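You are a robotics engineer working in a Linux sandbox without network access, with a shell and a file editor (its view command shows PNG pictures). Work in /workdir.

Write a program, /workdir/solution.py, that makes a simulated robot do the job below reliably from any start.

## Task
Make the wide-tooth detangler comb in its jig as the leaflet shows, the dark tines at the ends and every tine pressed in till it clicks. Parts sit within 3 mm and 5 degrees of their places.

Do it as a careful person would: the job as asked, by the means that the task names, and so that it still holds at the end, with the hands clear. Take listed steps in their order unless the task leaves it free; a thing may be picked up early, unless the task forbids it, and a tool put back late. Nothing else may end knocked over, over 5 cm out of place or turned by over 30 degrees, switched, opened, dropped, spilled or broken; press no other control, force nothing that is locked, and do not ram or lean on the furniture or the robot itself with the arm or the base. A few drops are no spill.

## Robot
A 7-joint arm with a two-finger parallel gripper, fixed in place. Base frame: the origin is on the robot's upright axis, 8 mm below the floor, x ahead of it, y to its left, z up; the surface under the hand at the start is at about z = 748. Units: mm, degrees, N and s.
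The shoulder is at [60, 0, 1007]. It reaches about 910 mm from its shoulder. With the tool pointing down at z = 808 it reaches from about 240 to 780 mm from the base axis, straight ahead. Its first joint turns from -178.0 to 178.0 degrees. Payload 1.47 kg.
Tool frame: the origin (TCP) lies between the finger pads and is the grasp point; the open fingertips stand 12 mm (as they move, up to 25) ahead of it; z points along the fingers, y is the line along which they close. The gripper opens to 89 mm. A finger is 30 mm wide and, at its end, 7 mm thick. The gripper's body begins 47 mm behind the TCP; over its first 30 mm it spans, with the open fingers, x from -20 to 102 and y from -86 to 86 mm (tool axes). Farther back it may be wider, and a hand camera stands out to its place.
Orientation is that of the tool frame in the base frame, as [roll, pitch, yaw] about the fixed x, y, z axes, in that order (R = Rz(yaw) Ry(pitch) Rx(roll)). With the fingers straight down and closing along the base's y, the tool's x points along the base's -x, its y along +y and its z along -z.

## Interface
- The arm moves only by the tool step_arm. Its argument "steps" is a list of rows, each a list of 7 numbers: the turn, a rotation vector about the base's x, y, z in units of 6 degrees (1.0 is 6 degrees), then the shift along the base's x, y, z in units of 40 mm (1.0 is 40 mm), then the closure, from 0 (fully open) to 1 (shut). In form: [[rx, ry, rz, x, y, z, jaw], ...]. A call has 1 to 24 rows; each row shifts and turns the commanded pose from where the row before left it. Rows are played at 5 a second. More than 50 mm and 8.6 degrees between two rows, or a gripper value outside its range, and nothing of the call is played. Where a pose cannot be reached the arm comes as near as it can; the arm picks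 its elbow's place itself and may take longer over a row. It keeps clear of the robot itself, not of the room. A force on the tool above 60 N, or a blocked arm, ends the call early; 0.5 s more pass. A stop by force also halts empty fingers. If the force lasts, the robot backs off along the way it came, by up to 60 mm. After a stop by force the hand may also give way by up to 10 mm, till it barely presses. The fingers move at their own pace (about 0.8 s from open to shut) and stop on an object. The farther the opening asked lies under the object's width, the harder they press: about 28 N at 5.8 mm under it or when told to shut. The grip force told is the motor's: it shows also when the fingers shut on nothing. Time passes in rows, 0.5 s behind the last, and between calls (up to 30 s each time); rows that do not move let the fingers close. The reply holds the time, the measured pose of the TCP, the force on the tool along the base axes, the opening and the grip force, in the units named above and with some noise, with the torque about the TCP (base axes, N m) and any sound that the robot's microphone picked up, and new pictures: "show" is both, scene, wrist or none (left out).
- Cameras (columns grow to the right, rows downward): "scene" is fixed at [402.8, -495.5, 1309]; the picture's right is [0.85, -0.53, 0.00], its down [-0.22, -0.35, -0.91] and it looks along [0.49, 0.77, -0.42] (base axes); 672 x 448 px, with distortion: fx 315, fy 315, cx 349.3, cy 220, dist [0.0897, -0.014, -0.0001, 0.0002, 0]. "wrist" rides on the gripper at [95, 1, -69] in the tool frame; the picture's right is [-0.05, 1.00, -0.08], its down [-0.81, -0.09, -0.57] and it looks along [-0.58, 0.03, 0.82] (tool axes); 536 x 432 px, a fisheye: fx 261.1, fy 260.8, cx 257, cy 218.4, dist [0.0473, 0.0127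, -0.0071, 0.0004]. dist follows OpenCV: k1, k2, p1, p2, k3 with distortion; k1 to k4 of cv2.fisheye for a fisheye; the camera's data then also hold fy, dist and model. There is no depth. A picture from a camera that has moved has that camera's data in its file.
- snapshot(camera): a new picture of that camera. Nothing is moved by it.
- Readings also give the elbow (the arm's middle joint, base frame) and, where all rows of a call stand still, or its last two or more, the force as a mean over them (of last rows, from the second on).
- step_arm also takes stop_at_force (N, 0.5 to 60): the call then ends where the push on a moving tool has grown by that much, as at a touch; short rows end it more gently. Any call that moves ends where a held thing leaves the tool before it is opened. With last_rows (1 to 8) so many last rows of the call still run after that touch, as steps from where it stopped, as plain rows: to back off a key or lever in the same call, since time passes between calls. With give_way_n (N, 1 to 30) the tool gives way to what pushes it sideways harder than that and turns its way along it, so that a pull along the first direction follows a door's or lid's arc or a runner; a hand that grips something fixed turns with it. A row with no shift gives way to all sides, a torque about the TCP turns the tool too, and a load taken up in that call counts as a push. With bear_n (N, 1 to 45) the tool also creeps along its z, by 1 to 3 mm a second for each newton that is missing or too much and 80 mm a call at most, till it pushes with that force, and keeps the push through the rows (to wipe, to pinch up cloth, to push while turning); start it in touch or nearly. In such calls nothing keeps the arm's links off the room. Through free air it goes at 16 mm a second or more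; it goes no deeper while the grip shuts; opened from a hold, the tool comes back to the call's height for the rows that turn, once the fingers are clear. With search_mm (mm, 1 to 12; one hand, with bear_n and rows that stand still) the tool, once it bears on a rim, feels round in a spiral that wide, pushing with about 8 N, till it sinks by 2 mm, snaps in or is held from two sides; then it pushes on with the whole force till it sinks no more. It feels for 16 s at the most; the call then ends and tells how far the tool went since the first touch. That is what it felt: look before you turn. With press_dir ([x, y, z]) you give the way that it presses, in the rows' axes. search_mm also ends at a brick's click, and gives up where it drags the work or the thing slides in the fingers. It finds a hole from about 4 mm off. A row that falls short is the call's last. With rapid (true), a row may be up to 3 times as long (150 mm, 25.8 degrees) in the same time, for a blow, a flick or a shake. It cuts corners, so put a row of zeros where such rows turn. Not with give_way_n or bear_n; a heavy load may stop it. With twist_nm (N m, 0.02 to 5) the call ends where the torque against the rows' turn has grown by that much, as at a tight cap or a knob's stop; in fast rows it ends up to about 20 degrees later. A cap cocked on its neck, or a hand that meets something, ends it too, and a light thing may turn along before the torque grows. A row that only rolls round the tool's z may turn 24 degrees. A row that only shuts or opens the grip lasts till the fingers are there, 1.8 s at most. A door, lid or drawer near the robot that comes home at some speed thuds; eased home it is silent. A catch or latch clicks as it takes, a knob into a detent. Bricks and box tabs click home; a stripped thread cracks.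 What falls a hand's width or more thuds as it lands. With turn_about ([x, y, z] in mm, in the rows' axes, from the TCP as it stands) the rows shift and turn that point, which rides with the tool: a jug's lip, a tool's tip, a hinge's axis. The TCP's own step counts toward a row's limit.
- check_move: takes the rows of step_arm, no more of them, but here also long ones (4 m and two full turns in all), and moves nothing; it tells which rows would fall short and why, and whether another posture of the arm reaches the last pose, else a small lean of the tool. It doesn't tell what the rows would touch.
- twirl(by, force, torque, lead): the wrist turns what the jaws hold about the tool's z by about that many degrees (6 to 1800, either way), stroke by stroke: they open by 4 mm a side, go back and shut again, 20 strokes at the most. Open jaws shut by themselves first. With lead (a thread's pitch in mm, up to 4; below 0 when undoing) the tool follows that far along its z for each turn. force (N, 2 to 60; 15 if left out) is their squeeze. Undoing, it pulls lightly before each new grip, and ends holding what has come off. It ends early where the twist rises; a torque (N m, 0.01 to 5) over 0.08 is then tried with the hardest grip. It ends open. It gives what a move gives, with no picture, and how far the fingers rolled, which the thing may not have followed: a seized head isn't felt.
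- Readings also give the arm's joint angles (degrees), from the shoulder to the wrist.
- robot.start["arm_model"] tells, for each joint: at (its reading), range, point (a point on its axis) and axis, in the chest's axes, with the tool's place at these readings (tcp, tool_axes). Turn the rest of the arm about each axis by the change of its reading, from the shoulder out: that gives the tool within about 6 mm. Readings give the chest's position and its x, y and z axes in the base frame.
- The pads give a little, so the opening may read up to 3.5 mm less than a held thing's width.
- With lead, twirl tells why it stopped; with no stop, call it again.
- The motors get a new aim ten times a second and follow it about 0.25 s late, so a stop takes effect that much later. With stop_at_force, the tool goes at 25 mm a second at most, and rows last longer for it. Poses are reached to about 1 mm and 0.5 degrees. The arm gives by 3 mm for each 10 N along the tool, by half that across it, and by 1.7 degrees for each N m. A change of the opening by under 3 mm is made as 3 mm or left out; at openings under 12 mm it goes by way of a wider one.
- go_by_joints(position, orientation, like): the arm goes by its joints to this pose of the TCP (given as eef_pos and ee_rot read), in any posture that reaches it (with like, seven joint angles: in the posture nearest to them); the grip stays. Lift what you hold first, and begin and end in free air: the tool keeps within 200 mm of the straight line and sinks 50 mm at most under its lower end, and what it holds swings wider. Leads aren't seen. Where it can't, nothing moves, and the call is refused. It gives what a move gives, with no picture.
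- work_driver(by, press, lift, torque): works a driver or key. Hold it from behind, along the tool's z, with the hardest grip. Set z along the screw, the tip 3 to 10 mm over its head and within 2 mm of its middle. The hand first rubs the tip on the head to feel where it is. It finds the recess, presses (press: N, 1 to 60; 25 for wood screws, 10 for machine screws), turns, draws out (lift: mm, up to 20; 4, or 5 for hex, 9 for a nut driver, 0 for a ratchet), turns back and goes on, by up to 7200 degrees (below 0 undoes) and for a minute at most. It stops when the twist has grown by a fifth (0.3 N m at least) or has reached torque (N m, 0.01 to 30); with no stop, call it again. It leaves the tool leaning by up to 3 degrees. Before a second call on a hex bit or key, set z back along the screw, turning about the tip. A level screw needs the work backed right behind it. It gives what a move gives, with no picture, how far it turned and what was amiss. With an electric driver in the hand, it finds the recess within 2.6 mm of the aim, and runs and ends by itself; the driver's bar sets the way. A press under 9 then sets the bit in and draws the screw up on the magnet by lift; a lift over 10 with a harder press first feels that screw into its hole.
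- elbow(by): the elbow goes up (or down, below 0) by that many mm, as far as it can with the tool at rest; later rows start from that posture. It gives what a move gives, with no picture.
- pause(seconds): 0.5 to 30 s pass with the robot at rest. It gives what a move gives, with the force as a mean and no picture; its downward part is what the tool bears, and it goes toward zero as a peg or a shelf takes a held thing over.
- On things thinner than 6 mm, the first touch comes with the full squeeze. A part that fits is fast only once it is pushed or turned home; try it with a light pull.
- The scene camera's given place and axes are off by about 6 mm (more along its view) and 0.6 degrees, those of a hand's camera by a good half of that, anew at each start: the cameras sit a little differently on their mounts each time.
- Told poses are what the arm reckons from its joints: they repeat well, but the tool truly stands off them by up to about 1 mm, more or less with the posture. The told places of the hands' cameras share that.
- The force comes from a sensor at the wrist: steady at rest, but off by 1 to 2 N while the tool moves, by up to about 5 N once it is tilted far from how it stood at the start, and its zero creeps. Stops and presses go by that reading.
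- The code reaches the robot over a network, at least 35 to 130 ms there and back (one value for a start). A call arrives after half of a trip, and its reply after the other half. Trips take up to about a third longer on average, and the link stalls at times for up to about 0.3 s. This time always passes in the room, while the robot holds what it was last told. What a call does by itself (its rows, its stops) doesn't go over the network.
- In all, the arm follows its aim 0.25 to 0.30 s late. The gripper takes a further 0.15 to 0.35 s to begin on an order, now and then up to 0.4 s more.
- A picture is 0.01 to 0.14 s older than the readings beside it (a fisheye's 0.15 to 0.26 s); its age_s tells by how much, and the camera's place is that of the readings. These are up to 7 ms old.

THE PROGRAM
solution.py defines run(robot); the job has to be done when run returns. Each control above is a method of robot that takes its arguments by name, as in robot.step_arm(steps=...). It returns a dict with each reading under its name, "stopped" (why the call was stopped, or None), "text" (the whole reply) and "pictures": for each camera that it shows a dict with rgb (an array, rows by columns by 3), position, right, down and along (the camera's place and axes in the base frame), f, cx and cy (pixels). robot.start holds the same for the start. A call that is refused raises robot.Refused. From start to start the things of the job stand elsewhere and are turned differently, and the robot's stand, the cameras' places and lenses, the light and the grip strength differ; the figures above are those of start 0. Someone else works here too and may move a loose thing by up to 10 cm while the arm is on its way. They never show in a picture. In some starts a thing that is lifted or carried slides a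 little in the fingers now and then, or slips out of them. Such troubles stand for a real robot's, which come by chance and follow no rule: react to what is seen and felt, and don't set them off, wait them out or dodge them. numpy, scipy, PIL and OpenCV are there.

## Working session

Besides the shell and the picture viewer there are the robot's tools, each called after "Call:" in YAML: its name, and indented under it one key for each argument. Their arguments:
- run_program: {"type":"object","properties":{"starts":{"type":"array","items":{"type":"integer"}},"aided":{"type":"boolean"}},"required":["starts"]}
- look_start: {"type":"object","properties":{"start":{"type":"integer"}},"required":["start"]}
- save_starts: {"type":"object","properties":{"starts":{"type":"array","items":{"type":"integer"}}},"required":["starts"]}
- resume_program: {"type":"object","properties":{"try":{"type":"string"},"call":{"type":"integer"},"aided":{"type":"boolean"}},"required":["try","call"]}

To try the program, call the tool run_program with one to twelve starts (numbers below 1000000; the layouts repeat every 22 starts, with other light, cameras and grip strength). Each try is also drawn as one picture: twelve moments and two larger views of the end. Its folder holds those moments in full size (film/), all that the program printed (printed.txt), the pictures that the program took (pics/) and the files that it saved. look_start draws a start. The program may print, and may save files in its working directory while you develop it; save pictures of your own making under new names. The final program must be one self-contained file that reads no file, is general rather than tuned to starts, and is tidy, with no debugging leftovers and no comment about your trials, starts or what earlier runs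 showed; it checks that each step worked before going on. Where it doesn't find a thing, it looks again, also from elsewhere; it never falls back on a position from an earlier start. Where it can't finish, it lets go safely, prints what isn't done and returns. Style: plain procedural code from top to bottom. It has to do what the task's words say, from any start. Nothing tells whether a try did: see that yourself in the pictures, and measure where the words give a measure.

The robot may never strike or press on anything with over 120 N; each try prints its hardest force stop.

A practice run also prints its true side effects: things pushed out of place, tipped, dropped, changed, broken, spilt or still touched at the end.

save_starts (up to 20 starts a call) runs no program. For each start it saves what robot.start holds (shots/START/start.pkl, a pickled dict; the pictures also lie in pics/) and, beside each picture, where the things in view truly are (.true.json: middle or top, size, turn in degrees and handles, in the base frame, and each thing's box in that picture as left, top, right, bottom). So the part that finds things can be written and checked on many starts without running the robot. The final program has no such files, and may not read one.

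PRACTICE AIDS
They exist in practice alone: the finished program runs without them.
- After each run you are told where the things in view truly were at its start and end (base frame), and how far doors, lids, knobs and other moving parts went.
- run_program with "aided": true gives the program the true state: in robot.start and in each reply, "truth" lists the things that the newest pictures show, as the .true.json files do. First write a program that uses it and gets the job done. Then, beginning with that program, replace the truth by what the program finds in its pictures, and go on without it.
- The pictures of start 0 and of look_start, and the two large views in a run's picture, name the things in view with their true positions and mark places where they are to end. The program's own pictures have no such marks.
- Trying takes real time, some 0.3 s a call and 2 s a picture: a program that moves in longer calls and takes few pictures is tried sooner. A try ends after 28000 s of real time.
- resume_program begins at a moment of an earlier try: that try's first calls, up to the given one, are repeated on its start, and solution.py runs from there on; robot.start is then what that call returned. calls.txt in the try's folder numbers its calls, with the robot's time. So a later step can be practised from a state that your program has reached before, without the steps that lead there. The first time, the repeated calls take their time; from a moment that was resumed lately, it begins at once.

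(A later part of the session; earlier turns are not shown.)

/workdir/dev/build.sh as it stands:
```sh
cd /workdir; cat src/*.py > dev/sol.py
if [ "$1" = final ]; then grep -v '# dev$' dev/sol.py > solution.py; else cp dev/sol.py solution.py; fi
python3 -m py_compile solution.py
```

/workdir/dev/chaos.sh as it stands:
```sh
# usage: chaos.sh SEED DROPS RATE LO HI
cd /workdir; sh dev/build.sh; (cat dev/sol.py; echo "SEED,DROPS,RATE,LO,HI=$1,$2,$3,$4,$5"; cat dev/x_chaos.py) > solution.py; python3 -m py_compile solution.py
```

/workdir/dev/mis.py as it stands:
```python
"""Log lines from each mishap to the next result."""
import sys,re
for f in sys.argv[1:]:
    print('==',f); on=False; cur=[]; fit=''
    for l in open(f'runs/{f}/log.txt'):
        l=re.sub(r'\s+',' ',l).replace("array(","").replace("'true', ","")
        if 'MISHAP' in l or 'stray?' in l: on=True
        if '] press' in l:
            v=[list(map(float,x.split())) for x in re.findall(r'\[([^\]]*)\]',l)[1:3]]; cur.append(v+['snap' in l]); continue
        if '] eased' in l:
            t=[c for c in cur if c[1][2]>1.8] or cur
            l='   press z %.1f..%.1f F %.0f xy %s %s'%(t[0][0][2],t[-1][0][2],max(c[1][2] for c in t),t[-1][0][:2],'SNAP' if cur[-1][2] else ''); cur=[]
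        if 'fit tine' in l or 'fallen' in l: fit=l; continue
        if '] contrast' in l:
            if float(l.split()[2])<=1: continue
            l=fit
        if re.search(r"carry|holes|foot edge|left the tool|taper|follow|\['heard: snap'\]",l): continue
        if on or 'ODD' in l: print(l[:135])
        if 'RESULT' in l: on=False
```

View /workdir/dev/m.png

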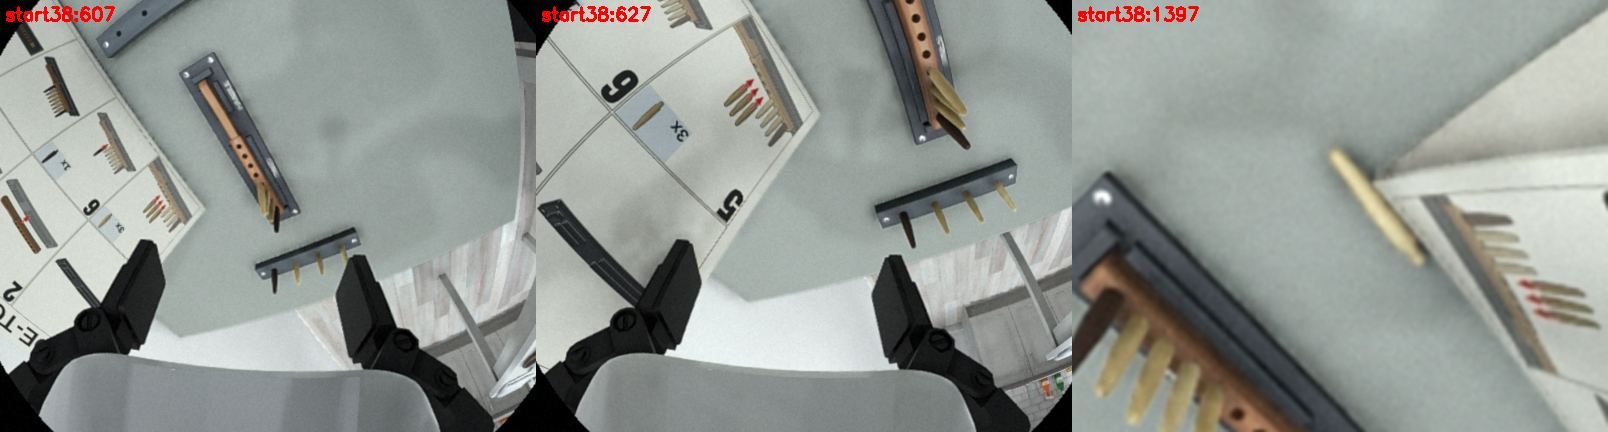

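```bash
cd /workdir && sh dev/chaos.sh 1 4 0.010 4 25 && tail -3 solution.py
```

```text
        return r
def run(robot):
    _run(Chaos(robot))
```

Call:
run_program:
  starts: [38,39,40,36,43,53]
  aided: true

```text
start 38: the program ran to its end; ended at 1516 s after 1186 calls; force stops 0; side effects: none; picture: runs/043_start38/film.png
truly, at the start (base frame, mm): comb spine middle [397.0, 140.0, 743.0], turned 159.0 degrees; end tine middle [549.0, -39.0, 768.0], turned -95.0 degrees; comb tine middle [586.0, 359.0, 766.0], turned -95.0 degrees; comb tine middle [625.0, 356.0, 766.0], turned -95.0 degrees; comb tine middle [587.0, -43.0, 766.0], turned -95.0 degrees; comb tine middle [664.0, 352.0, 766.0], turned -95.0 degrees; comb tine middle [626.0, -46.0, 766.0], turned -95.0 degrees; comb tine middle [665.0, -50.0, 766.0], turned -95.0 degrees; end tine middle [702.0, 348.0, 768.0], turned -95.0 degrees; jojoba roller bottle middle [544.0, -147.0, 767.0], turned -116.0 degrees; rosemary roller bottle middle [488.0, -245.0, 767.0], turned -108.0 degrees; lavender roller bottle middle [624.0, -129.0, 767.0], turned -64.0 degrees; green roller ball middle [481.0, -309.0, 752.0], turned -95.0 degrees; rosehip roller bottle middle [640.0, -288.0, 767.0], turned -128.0 degrees; yellow roller ball middle [477.0, -359.0, 752.0], turned -95.0 degrees; comb leaflet middle [806.0, 0.0, 856.0], turned -93.0 degrees
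truly, at the end (base frame, mm): comb spine middle [625.0, 154.0, 751.0], turned -95.0 degrees; end tine middle [633.0, 239.0, 780.0], turned -78.0 degrees; comb tine middle [628.0, 184.0, 778.0], turned -19.0 degrees; comb tine middle [627.0, 170.0, 778.0], turned -18.0 degrees; comb tine middle [631.0, 212.0, 778.0], turned -108.0 degrees; comb tine middle [626.0, 157.0, 778.0], turned -18.0 degrees; comb tine middle [632.0, 226.0, 779.0], turned -49.0 degrees; comb tine middle [629.0, 198.0, 778.0], turned 129.0 degrees; end tine middle [624.0, 143.0, 780.0], turned -108.0 degrees; comb leaflet middle [809.0, -9.0, 856.0], turned -92.0 degrees; lavender roller bottle middle [624.0, -129.0, 767.0], turned -64.0 degrees; jojoba roller bottle middle [544.0, -147.0, 767.0], turned -116.0 degrees
truly, parts that move: dial turns from 0 (shut) to 355 (open) degrees: 0 at the start, 0 to 0 on the way, 0 at the end
spine: the part slipped out of the fingers
tine 1: the part slipped out of the fingers
tine 2: the part slipped out of the fingers
tine 3: the fingers didn't get the part
tine 4: the part slipped out of the fingers
tine 8: the part slipped out of the fingers
done: the spine is in its jig and all eight tines have clicked in

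start 39: the program ran to its end; ended at 790 s after 603 calls; force stops 0; side effects: none; picture: runs/043_start39/film.png
truly, at the start (base frame, mm): comb spine middle [383.0, 202.0, 756.0], turned 121.0 degrees; end tine middle [641.0, 439.0, 782.0], turned -89.0 degrees; comb tine middle [518.0, 436.0, 780.0], turned -89.0 degrees; comb tine middle [568.0, 37.0, 780.0], turned -89.0 degrees; comb tine middle [600.0, 438.0, 780.0], turned -89.0 degrees; comb tine middle [527.0, 36.0, 780.0], turned -89.0 degrees; comb tine middle [609.0, 38.0, 780.0], turned -89.0 degrees; comb tine middle [650.0, 39.0, 780.0], turned -89.0 degrees; end tine middle [559.0, 437.0, 782.0], turned -89.0 degrees; dial middle [2.0, 379.0, 903.0], turned to 0.0 degrees (shut 0.0, open 355.0); kitchen timer middle [2.0, 379.0, 872.0], turned -71.0 degrees; stirring rod middle [-81.0, 388.0, 930.0], turned -38.0 degrees; utensil pot middle [-97.0, 400.0, 891.0], turned -38.0 degrees; lab beaker middle [-207.0, 366.0, 902.0], turned -82.0 degrees
truly, at the end (base frame, mm): comb spine middle [584.0, 237.0, 764.0], turned -89.0 degrees; end tine middle [584.0, 225.0, 795.0], turned -76.0 degrees; comb tine middle [582.0, 313.0, 793.0], turned -89.0 degrees; comb tine middle [583.0, 283.0, 793.0], turned -46.0 degrees; comb tine middle [583.0, 254.0, 793.0], turned -130.0 degrees; comb tine middle [582.0, 298.0, 794.0], turned -45.0 degrees; comb tine middle [584.0, 240.0, 793.0], turned -73.0 degrees; comb tine middle [583.0, 269.0, 793.0], turned 173.0 degrees; end tine middle [582.0, 327.0, 795.0], turned 1.0 degrees; comb leaflet middle [841.0, 245.0, 884.0], turned -90.0 degrees; lavender roller bottle middle [611.0, -12.0, 775.0], turned -113.0 degrees; jojoba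 roller bottle middle [482.0, -70.0, 775.0], turned -102.0 degrees; rosemary roller bottle middle [571.0, -93.0, 775.0], turned -145.0 degrees; rosehip roller bottle middle [661.0, -89.0, 775.0], turned -116.0 degrees
truly, parts that move: dial turns from 0 (shut) to 355 (open) degrees: 0 at the start, 0 to 0 on the way, 0 at the end
tine 5: the part slipped out of the fingers
tine 6: the part slipped out of the fingers
tine 7: the part slipped out of the fingers
done: the spine is in its jig and all eight tines have clicked in

start 40: the program ran to its end; ended at 898 s after 774 calls; force stops 0; side effects: none; picture: runs/043_start40/film.png
truly, at the start (base frame, mm): comb spine middle [427.0, 70.0, 753.0], turned 138.0 degrees; end tine middle [621.0, 364.0, 778.0], turned -96.0 degrees; comb tine middle [582.0, 369.0, 776.0], turned -96.0 degrees; comb tine middle [659.0, 360.0, 776.0], turned -96.0 degrees; comb tine middle [576.0, -33.0, 776.0], turned -96.0 degrees; comb tine middle [537.0, -29.0, 776.0], turned -96.0 degrees; comb tine middle [615.0, -38.0, 776.0], turned -96.0 degrees; comb tine middle [654.0, -42.0, 776.0], turned -96.0 degrees; end tine middle [698.0, 355.0, 778.0], turned -96.0 degrees; jojoba roller bottle middle [465.0, -147.0, 776.0], turned -133.0 degrees; lavender roller bottle middle [580.0, -110.0, 776.0], turned -137.0 degrees; rosehip roller bottle middle [566.0, -192.0, 776.0], turned -95.0 degrees; rosemary roller bottle middle [520.0, -226.0, 776.0], turned -120.0 degrees; green roller ball middle [465.0, -299.0, 761.0], turned -96.0 degrees; yellow roller ball middle [459.0, -348.0, 761.0], turned -96.0 degrees
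truly, at the end (base frame, mm): comb spine middle [618.0, 164.0, 760.0], turned -97.0 degrees; end tine middle [627.0, 249.0, 790.0], turned 173.0 degrees; comb tine middle [626.0, 235.0, 788.0], turned -95.0 degrees; comb tine middle [618.0, 166.0, 788.0], turned -20.0 degrees; comb tine middle [621.0, 194.0, 788.0], turned 176.0 degrees; comb tine middle [619.0, 180.0, 788.0], turned -99.0 degrees; comb tine middle [623.0, 208.0, 788.0], turned -143.0 degrees; comb tine middle [624.0, 222.0, 788.0], turned -79.0 degrees; end tine middle [616.0, 152.0, 790.0], turned -96.0 degrees; comb leaflet middle [838.0, 246.0, 868.0], turned -88.0 degrees; lavender roller bottle middle [580.0, -110.0, 776.0], turned -137.0 degrees; jojoba roller bottle middle [465.0, -147.0, 776.0], turned -133.0 degrees; rosehip roller bottle middle [566.0, -192.0, 776.0], turned -95.0 degrees
spine: the part slipped out of the fingers
tine 3: the part slipped out of the fingers
tine 5: the part slipped out of the fingers
tine 5: the part slipped out of the fingers
done: the spine is in its jig and all eight tines have clicked in

start 36: the program ran to its end; ended at 1173 s after 872 calls; force stops 1, the hardest at 60 N; side effects: none; picture: runs/043_start36/film.png
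truly, at the start (base frame, mm): comb spine middle [448.0, 251.0, 747.0], turned -54.0 degrees; end tine middle [627.0, 393.0, 773.0], turned -91.0 degrees; comb tine middle [544.0, 394.0, 771.0], turned -91.0 degrees; comb tine middle [585.0, 394.0, 771.0], turned -91.0 degrees; comb tine middle [668.0, 393.0, 771.0], turned -91.0 degrees; comb tine middle [581.0, -6.0, 771.0], turned -91.0 degrees; comb tine middle [623.0, -7.0, 771.0], turned -91.0 degrees; comb tine middle [664.0, -7.0, 771.0], turned -91.0 degrees; end tine middle [540.0, -6.0, 773.0], turned -91.0 degrees; jojoba roller bottle middle [498.0, -61.0, 766.0], turned -110.0 degrees; lavender roller bottle middle [574.0, -138.0, 766.0], turned -73.0 degrees; rosemary roller bottle middle [567.0, -215.0, 766.0], turned -149.0 degrees; rosehip roller bottle middle [698.0, -190.0, 766.0], turned -114.0 degrees; green roller ball middle [499.0, -291.0, 752.0], turned -91.0 degrees; yellow roller ball middle [499.0, -334.0, 752.0], turned -91.0 degrees
truly, at the end (base frame, mm): comb spine middle [604.0, 194.0, 755.0], turned -91.0 degrees; end tine middle [603.0, 182.0, 786.0], turned -134.0 degrees; comb tine middle [604.0, 226.0, 784.0], turned 168.0 degrees; comb tine middle [604.0, 211.0, 784.0], turned -96.0 degrees; comb tine middle [604.0, 197.0, 784.0], turned -1.0 degrees; comb tine middle [604.0, 241.0, 784.0], turned 16.0 degrees; comb tine middle [605.0, 255.0, 784.0], turned -131.0 degrees; comb tine middle [605.0, 270.0, 784.0], turned -134.0 degrees; end tine middle [605.0, 285.0, 786.0], turned -49.0 degrees; comb leaflet middle [850.0, 267.0, 872.0], turned -84.0 degrees; jojoba roller bottle middle [498.0, -61.0, 766.0], turned -110.0 degrees; lavender roller bottle middle [574.0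, -138.0, 766.0], turned -73.0 degrees
tine 4: the part slipped out of the fingers
tine 4: the part slipped out of the fingers
tine 4: the part slipped out of the fingers
tine 5: the part slipped out of the fingers
tine 6: the part slipped out of the fingers
tine 8: the part slipped out of the fingers
done: the spine is in its jig and all eight tines have clicked in

start 43: the program ran to its end; ended at 1189 s after 834 calls; force stops 0; side effects: none; picture: runs/043_start43/film.png
truly, at the start (base frame, mm): comb spine middle [447.0, 61.0, 750.0], turned 45.0 degrees; end tine middle [624.0, -84.0, 777.0], turned -97.0 degrees; comb tine middle [589.0, 323.0, 775.0], turned -97.0 degrees; comb tine middle [630.0, 318.0, 775.0], turned -97.0 degrees; comb tine middle [582.0, -79.0, 775.0], turned -97.0 degrees; comb tine middle [541.0, -74.0, 775.0], turned -97.0 degrees; comb tine middle [672.0, 313.0, 775.0], turned -97.0 degrees; comb tine middle [666.0, -89.0, 775.0], turned -97.0 degrees; end tine middle [714.0, 308.0, 777.0], turned -97.0 degrees; jojoba roller bottle middle [504.0, -124.0, 772.0], turned -106.0 degrees; rosemary roller bottle middle [499.0, -243.0, 772.0], turned -146.0 degrees; lavender roller bottle middle [576.0, -155.0, 772.0], turned -156.0 degrees; rosehip roller bottle middle [578.0, -282.0, 772.0], turned -91.0 degrees; green roller ball middle [471.0, -346.0, 757.0], turned -97.0 degrees; yellow roller ball middle [465.0, -394.0, 757.0], turned -97.0 degrees
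truly, at the end (base frame, mm): comb spine middle [627.0, 117.0, 758.0], turned -97.0 degrees; end tine middle [638.0, 209.0, 790.0], turned 173.0 degrees; comb tine middle [629.0, 134.0, 789.0], turned -170.0 degrees; comb tine middle [631.0, 149.0, 788.0], turned -17.0 degrees; comb tine middle [635.0, 179.0, 788.0], turned -137.0 degrees; comb tine middle [633.0, 164.0, 788.0], turned -97.0 degrees; comb tine middle [627.0, 119.0, 789.0], turned -7.0 degrees; comb tine middle [636.0, 194.0, 788.0], turned -97.0 degrees; end tine middle [626.0, 104.0, 790.0], turned -97.0 degrees; comb leaflet middle [850.0, 163.0, 863.0], turned -96.0 degrees; jojoba roller bottle middle [504.0, -124.0, 772.0], turned -106.0 degrees; lavender roller bottle middle [576.0, -155.0, 772.0], turned -156.0 degrees
truly, parts that move: dial turns from 0 (shut) to 355 (open) degrees: 0 at the start, 0 to 0 on the way, 0 at the end
tine 5: the part slipped out of the fingers
tine 5: the part slipped out of the fingers
tine 5: the part slipped out of the fingers
tine 5: the part slipped out of the fingers
tine 5: the part slipped out of the fingers
tine 5: the part slipped out of the fingers
tine 6: the fingers didn't get the part
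done: the spine is in its jig and all eight tines have clicked in

start 53: the program ran to its end; ended at 1038 s after 777 calls; force stops 0; side effects: none; picture: runs/043_start53/film.png
truly, at the start (base frame, mm): comb spine middle [469.0, -153.0, 761.0], turned -56.0 degrees; end tine middle [835.0, -152.0, 787.0], turned -135.0 degrees; comb tine middle [748.0, -64.0, 785.0], turned -135.0 degrees; comb tine middle [777.0, -94.0, 785.0], turned -135.0 degrees; comb tine middle [806.0, -123.0, 785.0], turned -135.0 degrees; comb tine middle [464.0, -346.0, 785.0], turned -135.0 degrees; comb tine middle [493.0, -375.0, 785.0], turned -135.0 degrees; comb tine middle [551.0, -434.0, 785.0], turned -135.0 degrees; end tine middle [522.0, -405.0, 787.0], turned -135.0 degrees; dial middle [345.0, 261.0, 908.0], turned to 0.0 degrees (shut 0.0, open 355.0); kitchen timer middle [345.0, 261.0, 877.0], turned -111.0 degrees; stirring rod middle [380.0, 387.0, 942.0], turned -134.0 degrees; utensil pot middle [395.0, 403.0, 900.0], turned -134.0 degrees; lab beaker middle [215.0, 432.0, 907.0], turned -163.0 degrees
truly, at the end (base frame, mm): comb spine middle [649.0, -249.0, 769.0], turned -135.0 degrees; end tine middle [640.0, -258.0, 800.0], turned -58.0 degrees; comb tine middle [672.0, -227.0, 798.0], turned -57.0 degrees; comb tine middle [661.0, -237.0, 798.0], turned -59.0 degrees; comb tine middle [651.0, -247.0, 798.0], turned -108.0 degrees; comb tine middle [682.0, -216.0, 798.0], turned -177.0 degrees; comb tine middle [693.0, -206.0, 798.0], turned -179.0 degrees; comb tine middle [703.0, -195.0, 798.0], turned -146.0 degrees; end tine middle [714.0, -185.0, 800.0], turned 135.0 degrees; comb leaflet middle [809.0, -411.0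, 890.0], turned -133.0 degrees; jojoba roller bottle middle [359.0, -348.0, 784.0], turned -167.0 degrees; lavender roller bottle middle [473.0, -520.0, 784.0], turned -114.0 degrees; rosemary roller bottle middle [400.0, -463.0, 784.0], turned 177.0 degrees
truly, parts that move: dial turns from 0 (shut) to 355 (open) degrees: 0 at the start, 0 to 0 on the way, 0 at the end
tine 2: the part slipped out of the fingers
tine 2: the fingers met something beside the tine
tine 2: the part slipped out of the fingers
tine 2: the part slipped out of the fingers
tine 4: the part slipped out of the fingers
tine 4: the part slipped out of the fingers
done: the spine is in its jig and all eight tines have clicked in
```

```bash
cd /workdir && sh dev/build.sh && wc -l solution.py && python3 dev/mis.py 043_start38 | head -80
```

```text
1651 solution.py
== 043_start38
[43] MISHAP the part slipped out of the fingers [ 8. 49. 39.] 
[50] spine grip (23.09743743775735, 0, 0.0, -4.0) 
[54] over spine [575.05 161.75 751.64 84.86 0.03] ([-1.75, -0.12, -8.64]), 0, -95.0) 
[58] gap 14.7 14.7 [-0.34 0.17 0.22] 28.3 
[59] held spine [-1.31 0.52 0.01] [ 0.07 -0.81] -0.51 ([-1.04, -1.39, -0.24]), 4, -95.0) 
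[62] held spine [ 0.07 -0.49 0.37] [-0.06 0.02] -0.28 ([-0.65, -0.72, -0.69]), 0, -96.0) 
[70] spine down [-0.22 -0.41 2.18] [-0.4 0.5 0.7] 
[84] spine off [ 0.58 -0.18 0.63] [-0.08 0.03] 
[84] RESULT spine 
[101] MISHAP the part slipped out of the fingers [62. 51. 77.] 
[106] stray? [39. 42. 5.] 
[113] fit tine dark [39.88 42.18 5.06] [-14.31 -1.22] level 0.3 ([1.83, 1.85, 0.62]), 90, -19.0) 
[113] flat ease -9.24 
[113] loose grip 12.83 (0, 14, 22, 0, -0.5, 3.3, 3.6) 
   press z -0.8..-0.8 F 4 xy [-0.27, -0.48] 
[139] gap 9.9 9.96 [-0.31 0.24 -0.23] 28.1 
[149] stray? [59. 71. 5.] 
[156] fit tine dark [60.97 72.11 5.11] [35.06 -0.75] level 0.25 ([0.43, 1.57, 0.57]), 90, 30.0) 
[156] flat ease 13.04 
   press z -0.1..-0.1 F 2 xy [-0.05, -0.26] 
[178] ground 0.75 
[179] gap 9.9 9.96 [-1.69 -0.45 2.65] 28.2 
[183] foot [-0.45 1.25] ([-1.51, -0.49, -1.05]), 58, -32.0) 58.0 [ 6.51 0. 43.61] 
   press z 0.9..-3.4 F 17 xy [0.15, -0.36] 
[210] nudge [-1.89 1.07 -0.52] 
   press z 4.8..-0.3 F 19 xy [-1.64, 0.09] SNAP
[241] RESULT 0 1 [28.7, 36.5, -8.4, 88.6, 5.6, 55.3, 113.9] 
[262] MISHAP the part slipped out of the fingers [63. -0. 78.] 
[267] stray? [72. 1. 22.] 
[285] stray? [ 46. -31. 5.] 
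[295] stray? [ 85. -137. 5.] 
[302] stray? [ 86. -165. 5.] 
[309] stray? [-271. -31. 5.] 
[317] stray? [-304. 58. 5.] 
[327] stray? [-271. -65. 5.] 
[334] stray? [ -6. 413. 5.] 
[341] stray? [-305. 41. 5.] 
[355] stray? [-271. -99. 5.] 
[363] TAKE light [626.22 -44.91 737.88] cost 6.0 heading -50.0 tilt 0.0 
[372] gap 8.5 8.41 [-0.02 0.23 0.04] 28.3 
[378] foot [0. 1.25] ([-0.88, 0.3 , 1. ]), 20, -45.0) 20.0 [-8.89 0. 43.19] 
   press z -0.1..-8.9 F 32 xy [0.5, -0.06] 
[408] nudge [-4.12 0.81 -1.02] 
   press z 2.9..0.4 F 9 xy [0.03, 0.81] SNAP
[432] RESULT 1 1 [1.2, 38.2, 25.2, 89.9, -18.5, 56.0, 127.2] 
[435] stray? [58. -1. 22.] 
[443] stray? [ 43. -86. 5.] 
[450] fit tine light [ 42.52 -86.75 4.22] [162.82 -1.15] level 0.37 ([-0.03, 0.58, 0.46]), 90, -22.0) 
[450] flat ease -12.09 
[450] loose grip 63.82 (111, 28, 64, 5, -0.85, 3.3, 1.4) 
   press z 7.2..7.2 F 3 xy [-0.02, -0.4] 
   press z 4.7..4.7 F 5 xy [-0.14, -0.11] 
   press z 1.8..1.8 F 3 xy [0.58, -0.35] 
[505] gap 8.5 51.81 [-0.81 0.47 2.37] 28.0 
[506] MISHAP the fingers didn't get the part [ 45. -79. 27.] 
[513] stray? [ 46. -76. 5.] 
[520] fit tine light [ 46.35 -75.91 4.18] [93.79 -0.49] level 0.42 ([0.18, 1.47, 0.5 ]), 90, 89.0) 
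[520] flat ease -11.0 
[520] loose grip 23.74 (180, 30, 20, 0, -0.5, 3.3, 3.9) 
   press z 0.5..0.5 F 4 xy [0.14, -0.01] 
[546] gap 8.5 8.41 [-0.11 0.33 -0.2 ] 27.4 
[559] stray? [59. 76. 5.] 
[566] fit tine light [60.91 76.22 4.15] [35.56 -0.64] level 0.4 ([0.6 , 1.85, 0.53]), 90, 30.0) 
[566] flat ease 13.34 
   press z 0.0..0.0 F 2 xy [0.12, 0.04] 
[588] ground 0.83 
[589] gap 8.1 8.41 [-0.67 0.45 -0.53] 27.6 
[593] foot [-0.1 1.7] ([-1.91, -0.2 , -0.38]), 58, -69.0) 58.0 [ 5.7 0. 44.18] 
   press z 1.5..-3.7 F 19 xy [-0.11, 0.05] 
[620] nudge [-1.03 1.21 -0.19] 
   press z 4.8..-0.2 F 21 xy [-0.63, 1.23] SNAP
[651] RESULT 2 1 [13.4, 34.1, 7.6, 93.0, -4.8, 53.3, 117.7] 
[666] MISHAP the part slipped out of the fingers [-167. 55. 62.] 
[671] stray? [-167. 68. 5.] 
[678] fit tine light [-166.4 68.7 4.2] [98.71 -0.3 ] level 0.42 ([-0.07, 0.72, 0.48]), 90, -86.0) 
[678] flat ease -44.94 
[678] loose grip 16.14 (0, 14, 20, 0, -0.5, 3.3, 3.1) 
   press z 7.2..7.2 F 3 xy [0.33, -0.41] 
   press z 7.2..7.2 F 3 xy [0.27, -0.92] 
```

```bash
cd /workdir && cat dev/build.sh && cat src/00_head.py src/05_dev.py src/40_motion.py src/90_run.py
```

```text
cd /workdir; cat src/*.py > dev/sol.py
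if [ "$1" = final ]; then grep -v '# dev$' dev/sol.py > solution.py; else cp dev/sol.py solution.py; fi
python3 -m py_compile solution.py
"""Assembles the wide-tooth detangler comb: the spine into its jig, then eight tines from tip to handle."""
from contextlib import suppress
from functools import cache
from itertools import chain, product
from types import SimpleNamespace

import cv2
import numpy as np
from scipy.optimize import least_squares, minimize
from scipy.spatial.transform import Rotation

UP = np.array([0.0, 0.0, 1.0])

# The robot (mm, degrees).
SHOULDER = np.array([60.0, 0.0, 1007.0])
WRIST_BACK, WRIST_SIDE = 247.0, 76.0    # the wrist's centre from the TCP: along the tool, and across it
ARM_SPAN = 638.0                        # shoulder to wrist, a little short of full stretch
FINGERTIP = 24.6                        # ahead of the TCP when the jaws are nearly shut
FULL_GAP = 89.0
CAMERA = np.array([90.0, 0.0, -66.0])   # roughly, in the tool frame
VIEW_RAY = np.array([-0.375, 0.0, 0.927])
VIEW_LIMIT = 56.0
ZOOM = 3                                # outlines are drawn this much finer than pixels
TABLE_GUESS = 742.0
LOOKOUT_HEIGHT = 1090.0                 # over the leaflets and all that stands about

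# The fixture and the parts at size 1; the true size is measured. "Along" points from the middle
# of the jig to its TINES end, "front" to the side with the lettering; heights are over the table.
JIG_SCREW = np.array([117.7, 17.27, 6.6])
RACK_ALONG, RACK_SCREW, RACK_SCREW_HEIGHT = 200.0, 82.2, 14.55
SCREW_RADIUS = 3.3
JIG_FLOOR = 6.7
RACK_TOP = 14.35
RACK_BLOCK = np.array([15, 90, RACK_TOP])
RACK_SLOTS = (-60.0, -20.0, 20.0, 60.0)
HOLES = 88.0 - 14.34 * np.arange(8)     # along the spine from its middle, in the leaflet's order
HOLE_KINDS = ["dark"] + ["light"] * 6 + ["dark"]
HOLE_RADIUS = 3.4
SPINE_LENGTH, SPINE_WIDTH, SPINE_HEIGHT = 201.0, 15.2, 20.1
TINE_LENGTH = {"light": 57.4, "dark": 61.3}
TINE_WIDTH = {"light": 8.7, "dark": 10.3}
PEG_LENGTH, PEG_RADIUS = 8.6, 2.3
LEAFLET_WIDTH, LEAFLET_LEAN = 410.0, 28.0

# Blocks on the jig's middle line: middle along it, half length, half width, top.
JIG_BLOCKS = np.array([[0, 124, 24, JIG_FLOOR], [41.5, 55.5, 15, 11.2], [-72, 21, 13, 11.2],
                       [106.5, 4.5, 13, 15.2], [-106.5, 4.5, 13, 15.2]])
SPINE_BLOCKS = np.array([[38, 62.5, 7.6, 26.8], [-62, 38.5, 5, 28.5]])
POST_RADIUS = 5.0
FALLEN_SPINE = (((-24, 100), (-10, 10), (-7.5, 7.5)), ((-100, -24), (-9, 9), (-4, 4)))   # its block and its handle

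# A tine is held near the fingers' far edge, so that they pass the tine before it.
TINE_GRIP = np.array([-8.5, 0.0, FINGERTIP])
TINE_FREE = 18.0                        # how much of it stands out below the fingertips
FLAT_TILT = -52.0                       # as flat as the hand can lie over the table
TOUCH = 1.8                             # N
PUSH_STAGES = (0.5, 4.3)                # mm since the touch at which a peg has entered, and stands by itself
UPRIGHT_PUSH = (7.0, 30.0, 30.0)        # the hardest push in N before, between and after these, for each grip
FLAT_PUSH = (7.0, 22.0, 9.0)
PROBES = ((0, 0), (-2.5, 0), (1.3, 2.2), (1.3, -2.2), (-1.8, -2.6), (-1.8, 2.6), (3.2, 0), (-5, 0))
SPINE_GRIP = 8.0                        # along the spine from its middle, near its centre of mass
SEAT_LEEWAY = (2.4, 1.6, 3.2)           # how far off its place a seated spine may seem: along, across, in height


class Trouble(Exception):
    """The job can't go on."""


class Mishap(Exception):
    """A step didn't work, say a part slipped out or wasn't there; it takes a new look and another go."""


import pickle  # dev
np.set_printoptions(precision=2, suppress=True, linewidth=220, legacy="1.25")  # dev
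DEV = SimpleNamespace(log=None, pics=0, calls=-1)  # dev
def note(*a):  # dev
    DEV.log = DEV.log or open("log.txt", "w")  # dev
    print("[%d]" % DEV.calls, *[round(float(x), 2) if isinstance(x, (float, np.floating)) else x for x in a], file=DEV.log, flush=True)  # dev
def dev_reply(job, r):  # dev
    DEV.calls += 1  # dev
    DEV.jl = getattr(DEV, "jl", None) or open("joints.txt", "w")  # dev
    print(DEV.calls, r["time"], r["joint angles"], job.tcp, round(heading_of(job.tool)), round(np.degrees(np.arccos(min(1, -job.tool[2, 2])))), r["finger_gap"], job.force, file=DEV.jl, flush=True)  # dev
    odd = [l for l in r["text"].split("\n") if not l.startswith(("time", "eef_pos", "ee_rot", "force", "torque", "finger_", "joint", "elbow", "chest", "mean force", "stops so far")) and "as much as was asked" not in l and not l.endswith("arm can: row 1")]  # dev
    if odd: note("ODD", r["time"], odd, r["joint angles"], r["finger_gap"])  # dev
def dev_pic(job):  # dev
    p = picture_of(job.reply, "wrist", job.mount); p["truth"] = job.reply.get("truth")  # dev
    pickle.dump((p, {k: v for k, v in vars(job).items() if k not in ("robot", "reply")}), open("p%03d.pkl" % DEV.calls, "wb"))  # dev
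def dev_true(job, point, name="tine"):  # dev
    T = [t for t in job.reply.get("truth") or [] if name in t["name"]]  # dev
    t = min(T, key=lambda t: np.linalg.norm(t["centre"] - point), default=None)  # dev
    return t and ("true", (t["centre"] - point) @ turn(UP * heading_of(job.tool)), t["tilt"], t["yaw"])  # dev
# ---------------------------------------------------------------- moving the arm

def tool_axes(heading, tilt=0.0, lean=0.0):
    """Tool pointing down with its camera looking toward the heading.

    Tilt swings the fingertips forward (the camera sinks), lean swings them to the left.
    """
    return turn(UP * heading) @ turn([lean, 0, 0]) @ turn([0, -tilt, 0]) @ np.diag([-1.0, 1.0, -1.0])


def heading_of(tool):
    return angle_of(tool[:, 1]) - 90.0


def azimuth_of(point):
    return angle_of(point - SHOULDER)


def stretch(tcp, tool):
    """Distance from the shoulder to the wrist that a pose asks for."""
    offset = (SHOULDER - tcp) @ tool
    return np.hypot(offset[2] + WRIST_BACK, np.hypot(offset[0], offset[1]) - WRIST_SIDE)


def within_reach(tcp, tool, span=ARM_SPAN):
    """The point, drawn toward the robot on its level as far as the arm needs."""
    for _ in range(200):
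        if stretch(tcp, tool) <= span:
            break
        tcp = tcp - 2.0 * unit(azimuth_of(tcp))
    return tcp


def play(job, rows, **options):
    """Plays rows of (turn in degrees, shift in mm) at the present jaw setting."""
    steps = [[*map(float, np.asarray(spin) / 6), *map(float, np.asarray(shift) / 40), job.jaw] for spin, shift in rows]
    for first in range(0, len(steps), 24):
        take_reading(job, job.robot.step_arm(steps=steps[first:first + 24], **options))
        if job.reply["stopped"] or "stopped in row" in job.reply["text"] or "out of reach" in job.reply["text"]:
            return False
    return True


def take_reading(job, reply):
    job.reply = reply
    job.tcp, job.tool = pose_of(reply)
    job.force = np.array(reply.get("mean force", reply["force"]))
    job.clicked |= "snap" in str(reply.get("heard", ""))
    dev_reply(job, reply)  # dev
    if job.holding:
        job.last_seen = job.tcp
        if reply["finger_gap"] < 0.45 * job.holding or "left the tool" in reply["text"]:
            job.holding = 0.0
            raise Mishap("the part slipped out of the fingers")


def rest(job, rows=2, **options):
    play(job, [(np.zeros(3), np.zeros(3))] * rows, **options)


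def set_gap(job, gap):
    job.jaw, job.holding = float(np.clip(1 - gap / FULL_GAP, 0, 1)), 0.0
    rest(job)


def grip_part(job, width, widest=None):
    """Shuts the fingers and makes sure that they hold something of this width, or from that up to the widest."""
    gap = job.reply["finger_gap"]
    set_gap(job, 0)
    note("gap", job.reply["finger_gap"], width, job.force, job.reply["finger_force"])  # dev
    job.last_seen = job.tcp
    if not 0.85 * width < job.reply["finger_gap"] < 1.12 * (widest or width):
        set_gap(job, gap)
        raise Mishap("the fingers didn't get the part")
    job.holding, job.failed_grips = job.reply["finger_gap"], []


def path_poses(job, start, tcp, tool, pace):
    """The way to a pose: a straight line kept within reach, the wrist rolling the way that it has room for.

    A hand that is or will be tilted far swings round upright, which keeps the wrist from flipping over.
    """
    heading, roll = heading_of(job.tool), job.reply["joint angles"][6]
    swing = wrap(heading_of(tool) - heading)
    if abs(swing) > 15:
        roll += wrap(azimuth_of(start) - heading - 180 - roll) + wrap(azimuth_of(tcp) - azimuth_of(start))
        swing = roll - wrap(roll - swing)
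    first, last = (rotvec_of(turn(-UP * heading_of(axes)) @ axes @ tool_axes(0).T) for axes in (job.tool, tool))
    knots = np.array([[*first, 0], [0, 0, 0, 0], [0, 0, 0, swing], [*last, swing]])
    if abs(swing) < 35 or np.linalg.norm([first, last], axis=1).max() < 30:
        knots = knots[::3]
    turned = np.r_[0, np.cumsum(np.linalg.norm(np.diff(knots, axis=0), axis=1) + 1e-6)]
    count = int(max(np.linalg.norm(tcp - start) / pace, turned[-1] / 7.5)) + 1
    inmost = min(330.0, *(np.linalg.norm((end - SHOULDER)[:2]) for end in (start, tcp)))
    span = max(ARM_SPAN, stretch(start, job.tool), stretch(tcp, tool)) + 1
    poses = [(start, job.tool)]
    for share in np.arange(1, count + 1) / count:
        *tipping, swung = (np.interp(share * turned[-1], turned, column) for column in knots.T)
        axes = turn(UP * (heading + swung)) @ turn(tipping) @ tool_axes(0)
        point = start + (tcp - start) * share
        point = point + unit(azimuth_of(point)) * max(0.0, inmost - np.linalg.norm((point - SHOULDER)[:2]))
        poses.append((within_reach(point, axes, span), axes))
    return poses


def move(job, tcp, tool=None, pace=35.0, **options):
    """Moves to a pose at pace mm a row; False if the move ended early."""
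    poses = path_poses(job, job.tcp, tcp, job.tool if tool is None else tool, pace)
    return play(job, [(rotvec_of(b[1] @ a[1].T), b[0] - a[0]) for a, b in zip(poses, poses[1:])], **options)


def approach(job, tcp, tool):
    """Brings the open fingers down to a grip from above, ready to stop at a touch."""
    if not move(job, tcp + 10 * UP, tool, pace=5, stop_at_force=6):
        job.last_seen = tcp
        raise Mishap("something was in the fingers' way")


def lower_onto(job, point, target, tool):
    """Brings a point that rides with the tool down to a target, correcting on the way for the play in the joints."""
    move(job, target + 10 * UP - tool @ point, tool, pace=15)
    for height in (6.0, 3.5, 1.5, 0.0):
        error = target + height * UP - job.tcp - job.tool @ point
        play(job, [(0.5 * rotvec_of(tool @ job.tool.T), error * [0.6, 0.6, 1.0])])


def press(job, point, target, deepest, hardest, yielding=False):
    """Presses a point that rides with the tool down on a target in small steps, then eases off.

    It stops at a click, so many mm below the target, or at the force that hardest gives for the way made since
    the touch. Sideways it yields, or else keeps to the target and wiggles once the force is high.
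    Returns the depth of the touch and that way.
    """
    rest(job)
    unloaded, aim, touch = job.force, job.tcp.copy(), None
    inward = -unit(azimuth_of(job.tcp))
    for count in range(50):
        push, off = job.force - unloaded, target - job.tcp - job.tool @ point
        note("   press", -off @ turn(UP * job.fixture[3]), push @ turn(UP * job.fixture[3]), job.reply["finger_gap"], "snap" * job.clicked)  # dev
        if touch is None and push[2] > TOUCH:
            touch = off[2]
        way = 0.0 if touch is None else off[2] - touch
        if job.clicked or off[2] > deepest or push[2] > hardest(way):
            break
        if touch is None:
            step = off * [0.5, 0.5, 0] - 1.5 * UP
        else:
            # The arm gives under load, and outward as it does; the aim leads it by as much.
            wiggle = 0.0 if yielding else np.clip((push[2] - 23) / 2, 0, 3)
            sideways = 0.2 * push if yielding else 0.8 * (off + wiggle * unit(45 * count))
            step = (0.25 * inward - UP) * (2.0 if yielding else 0.7 if wiggle else 1.2)
            step[:2] += np.clip(sideways[:2], -0.8 - wiggle / 2, 0.8 + wiggle / 2)
        aim = aim + step if play(job, [(np.zeros(3), step)]) else job.tcp
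    play(job, [(np.zeros(3), (job.tcp - aim) / 2)] * 2)
    note("   eased", job.force - unloaded, touch, way)  # dev
    return touch, way


def put_down(job):
    """Lowers the held part until it touches, and lets go."""
    move(job, np.array([*job.tcp[:2], job.fixture[2] + 15]), pace=1.5, stop_at_force=3)
    set_gap(job, job.holding + 8)
    move(job, job.tcp + 15 * UP, pace=5)


def travel_height(job):
    """Height of the TCP at which a held tine passes over the comb."""
    return job.fixture[2] + 80 * job.size + 66


def rise(job, height=None):
    height = travel_height(job) if height is None else height
    if job.tcp[2] < height - 1.5:
        move(job, within_reach(np.array([*job.tcp[:2], height]), job.tool), pace=20)


def raise_elbow(job):
    """Raises the elbow if it has sunk to one side of an upright hand, as it does when the hand swings round."""
    if abs(job.reply["joint angles"][2]) > 40 and job.tool[2, 2] < -0.9:
        take_reading(job, job.robot.elbow(by=300))


def travel(job, tcp, tool, height=None, pace=35.0):
    """Goes up to a safe height, across and down to a pose."""
    height = travel_height(job) if height is None else height
    rise(job, height)
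    over = within_reach(np.array([*tcp[:2], max(height, tcp[2])]), tool)
    for remedy in (raise_elbow, straighten_posture, None):
        if move(job, over, tool, pace):
            break
        if remedy is None:
            raise Trouble(f"the arm can't get to {np.round(over)}")
        remedy(job)
    raise_elbow(job)
    if np.linalg.norm(over - tcp) > 3:
        move(job, tcp, tool, pace=20)


def clear_height(job, tcp, tool, load=None):
    """The least height from a pose's own up at which the hand, and a load of points in its frame, can go there."""
    gap = job.reply["finger_gap"]
    for height in tcp[2] + np.arange(0.0, 200.0, 8.0):
        start = within_reach(np.array([*job.tcp[:2], max(height, job.tcp[2])]), job.tool)
        poses = path_poses(job, start, within_reach(np.array([*tcp[:2], height]), tool), tool, 12.0)
        if all(room_for_hand(job, point, axes, gap) > 7 and (load is None or room(job, point + load @ axes.T) > 3.5)
               for point, axes in poses):
            break
    return height


def carry(job, tcp, tool, load):
    """Takes a held part to a pose gently and low over the table, where a slip does it least harm."""
    height = clear_height(job, tcp, tool, load)
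    note("carry", ((tcp - job.fixture[:3]) @ turn(UP * job.fixture[3])).round(), round(height - tcp[2]))  # dev
    travel(job, tcp, tool, height, pace=20.0)


def look(job):
    rest(job, show="wrist")
    dev_pic(job)  # dev
    return picture_of(job.reply, "wrist", job.mount)


def view_pose(target, heading, tilt, distance):
    """A pose from which the hand camera has the target in the free part of its picture."""
    tool = tool_axes(heading, tilt)
    return within_reach(target - tool @ (CAMERA + distance * VIEW_RAY), tool, ARM_SPAN - 8), tool


def look_at(job, target, heading, tilt, distance):
    travel(job, *view_pose(target, heading, tilt, distance))
    return look(job)


def look_clear(job, target, heading, tilt, distance):
    """Like look_at, but from as much higher as keeps the hand off the leaflet."""
    tcp, tool = view_pose(target, heading, tilt, distance)
    tcp = tcp + unit(azimuth_of(tcp)) * max(0.0, 250 - np.linalg.norm((tcp - SHOULDER)[:2]))
    tcp[2] = max(tcp[2], travel_height(job))
    tcp[2] = clear_height(job, tcp, tool)
    travel(job, within_reach(tcp, tool), tool, tcp[2])
    return look(job)


def straighten_posture(job):
    """Gives the arm the posture in which its joints have most room, high up and as near as a flipped wrist needs."""
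    note("STRAIGHTEN", job.reply["joint angles"])  # dev
    rise(job, LOOKOUT_HEIGHT)
    azimuth = azimuth_of(job.tcp)
    position = np.array([*(SHOULDER + 380 * unit(azimuth))[:2], LOOKOUT_HEIGHT])
    move(job, position)
    orientation = Rotation.from_matrix(tool_axes(azimuth + 90)).as_euler("xyz", degrees=True)
    try:
        take_reading(job, job.robot.go_by_joints(position=position.tolist(), orientation=orientation.tolist(),
                                                 like=[float(azimuth), 0, 0, 100, 0, 80, 90]))
    except job.robot.Refused as refusal:
        print("keeping the arm's posture:", refusal)
    note("   to", job.reply["joint angles"])  # dev


def clear_hand(job, gap=FULL_GAP):
    """Lifts the empty hand off the work and opens it."""
    rise(job)
    set_gap(job, gap)


# ---------------------------------------------------------------- the job

def inspect_comb(job):
    """Looks whether each hole holds the tine that the leaflet shows there."""
    pics = look_round(job, hole_places(job.spine, job.size).mean(0))
    wrong = [k + 1 for k, tine in enumerate(job.fitted) if tine_kind(pics, job.mount, job.size, tine.foot) != tine.kind]
    note("inspect", wrong)  # dev
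    if wrong:
        raise Trouble(f"the tines in holes {wrong} don't look right")


def withdraw(job):
    """Puts down whatever the hand holds and lifts the hand clear."""
    if job.holding:
        with suppress(Mishap, job.robot.Refused):
            put_down(job)
    with suppress(Mishap, job.robot.Refused):
        rise(job, LOOKOUT_HEIGHT)


def run(robot):
    job = SimpleNamespace(robot=robot, jaw=0.0, mount=np.zeros(6), clicked=False, fixture=None, spine=None, fitted=[],
                          holding=0.0, last_seen=None, failed_grips=[], presses=0)
    take_reading(job, robot.start)
    try:
        place_spine(job, survey(job))
        for index in range(len(HOLES)):
            place_tine(job, index)
        clear_hand(job)
        inspect_comb(job)
        print("done: the spine is in its jig and all eight tines have clicked in")
    except (Trouble, Mishap, robot.Refused) as trouble:
        withdraw(job)
        print(f"not done: {trouble}; the spine is {'not ' * (job.spine is None)}in the jig, "
              f"and {len(HOLES) - len(job.fitted)} of {len(HOLES)} tines remain to be fitted")
```

```bash
cd /workdir && python3 dev/mis.py 043_start38 | tail -n +80 | cut -c1-170 | head -120; ls runs/043_start38 | head -20; cat runs/043_start38/printed.txt
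```

```text
   press z 7.2..7.2 F 3 xy [0.27, -0.92] 
   press z 0.2..0.2 F 5 xy [0.14, -0.53] 
[731] gap 8.5 8.41 [-0.29 0.79 0. ] 27.4 
[742] stray? [-60. 73. 5.] 
[749] fit tine light [-59.37 73.59 4.17] [25.38 -0.74] level 0.42 ([0.06, 0.77, 0.5 ]), 90, -160.0) 
[749] flat ease 13.07 
   press z 0.1..0.1 F 5 xy [0.03, 0.2] 
[772] ground 0.91 
[773] gap 8.5 8.41 [-0.08 0.23 -1.41] 28.3 
[777] foot [-0.2 1.1] ([-1.49, -0.66, -0.38]), 58, 164.0) 58.0 [ 5.66 0. 44.22] 
   press z 0.8..-3.8 F 18 xy [0.15, -0.51] 
[803] nudge [-1.79 0.48 -0.77] 
   press z 4.8..-0.3 F 21 xy [-1.31, 1.56] SNAP
[833] RESULT 3 1 [10.7, 33.1, 9.3, 94.9, -6.1, 52.5, 117.5] 
[1037] MISHAP the part slipped out of the fingers [34. 51. 78.] 
[1042] stray? [132. 55. 5.] 
[1049] fit tine dark [133.68 55.58 4.94] [ 6.79 -0.48] level 0.32 ([1.37, 1.92, 0.74]), 90, 2.0) 
[1049] flat ease -15.44 
[1049] loose grip 9.09 (0, 21, 22, 0, 0, 3.3, 4.7) 
   press z -0.4..-0.4 F 3 xy [-0.15, -0.26] 
[1074] gap 9.9 9.96 [ 0.15 -0.04 -0.35] 28.1 
[1085] stray? [60. 74. 5.] 
[1092] fit tine dark [60.45 74.67 5.08] [55.13 -0.48] level 0.27 ([0.47, 1.08, 0.6 ]), 90, 50.0) 
[1092] flat ease 13.73 
   press z -0.2..-0.2 F 4 xy [-0.12, 0.45] 
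[1115] ground 0.73 
[1116] gap 9.7 9.96 [-0.64 0.05 -1.56] 28.0 
[1120] foot [-0.15 0.5 ] ([-1.04, -0.11, -0.38]), 58, -69.0) 58.0 [ 6.32 0. 43.87] 
   press z 2.0..-2.3 F 16 xy [0.36, -0.18] 
[1146] nudge [-2.77 0.83 -0.92] 
   press z 4.7..-0.6 F 21 xy [-2.24, 0.9] SNAP
[1176] RESULT 7 1 [24.9, 29.6, -13.4, 100.3, 8.6, 51.0, 103.1] 
calls.txt
film
film.png
joints.txt
log.txt
p006.pkl
p008.pkl
p010.pkl
p012.pkl
p015.pkl
p018.pkl
p020.pkl
p022.pkl
p025.pkl
p030.pkl
p035.pkl
p046.pkl
p050.pkl
p054.pkl
p059.pkl
spine: the part slipped out of the fingers
tine 1: the part slipped out of the fingers
tine 2: the part slipped out of the fingers
tine 3: the fingers didn't get the part
tine 4: the part slipped out of the fingers
tine 8: the part slipped out of the fingers
done: the spine is in its jig and all eight tines have clicked in
```

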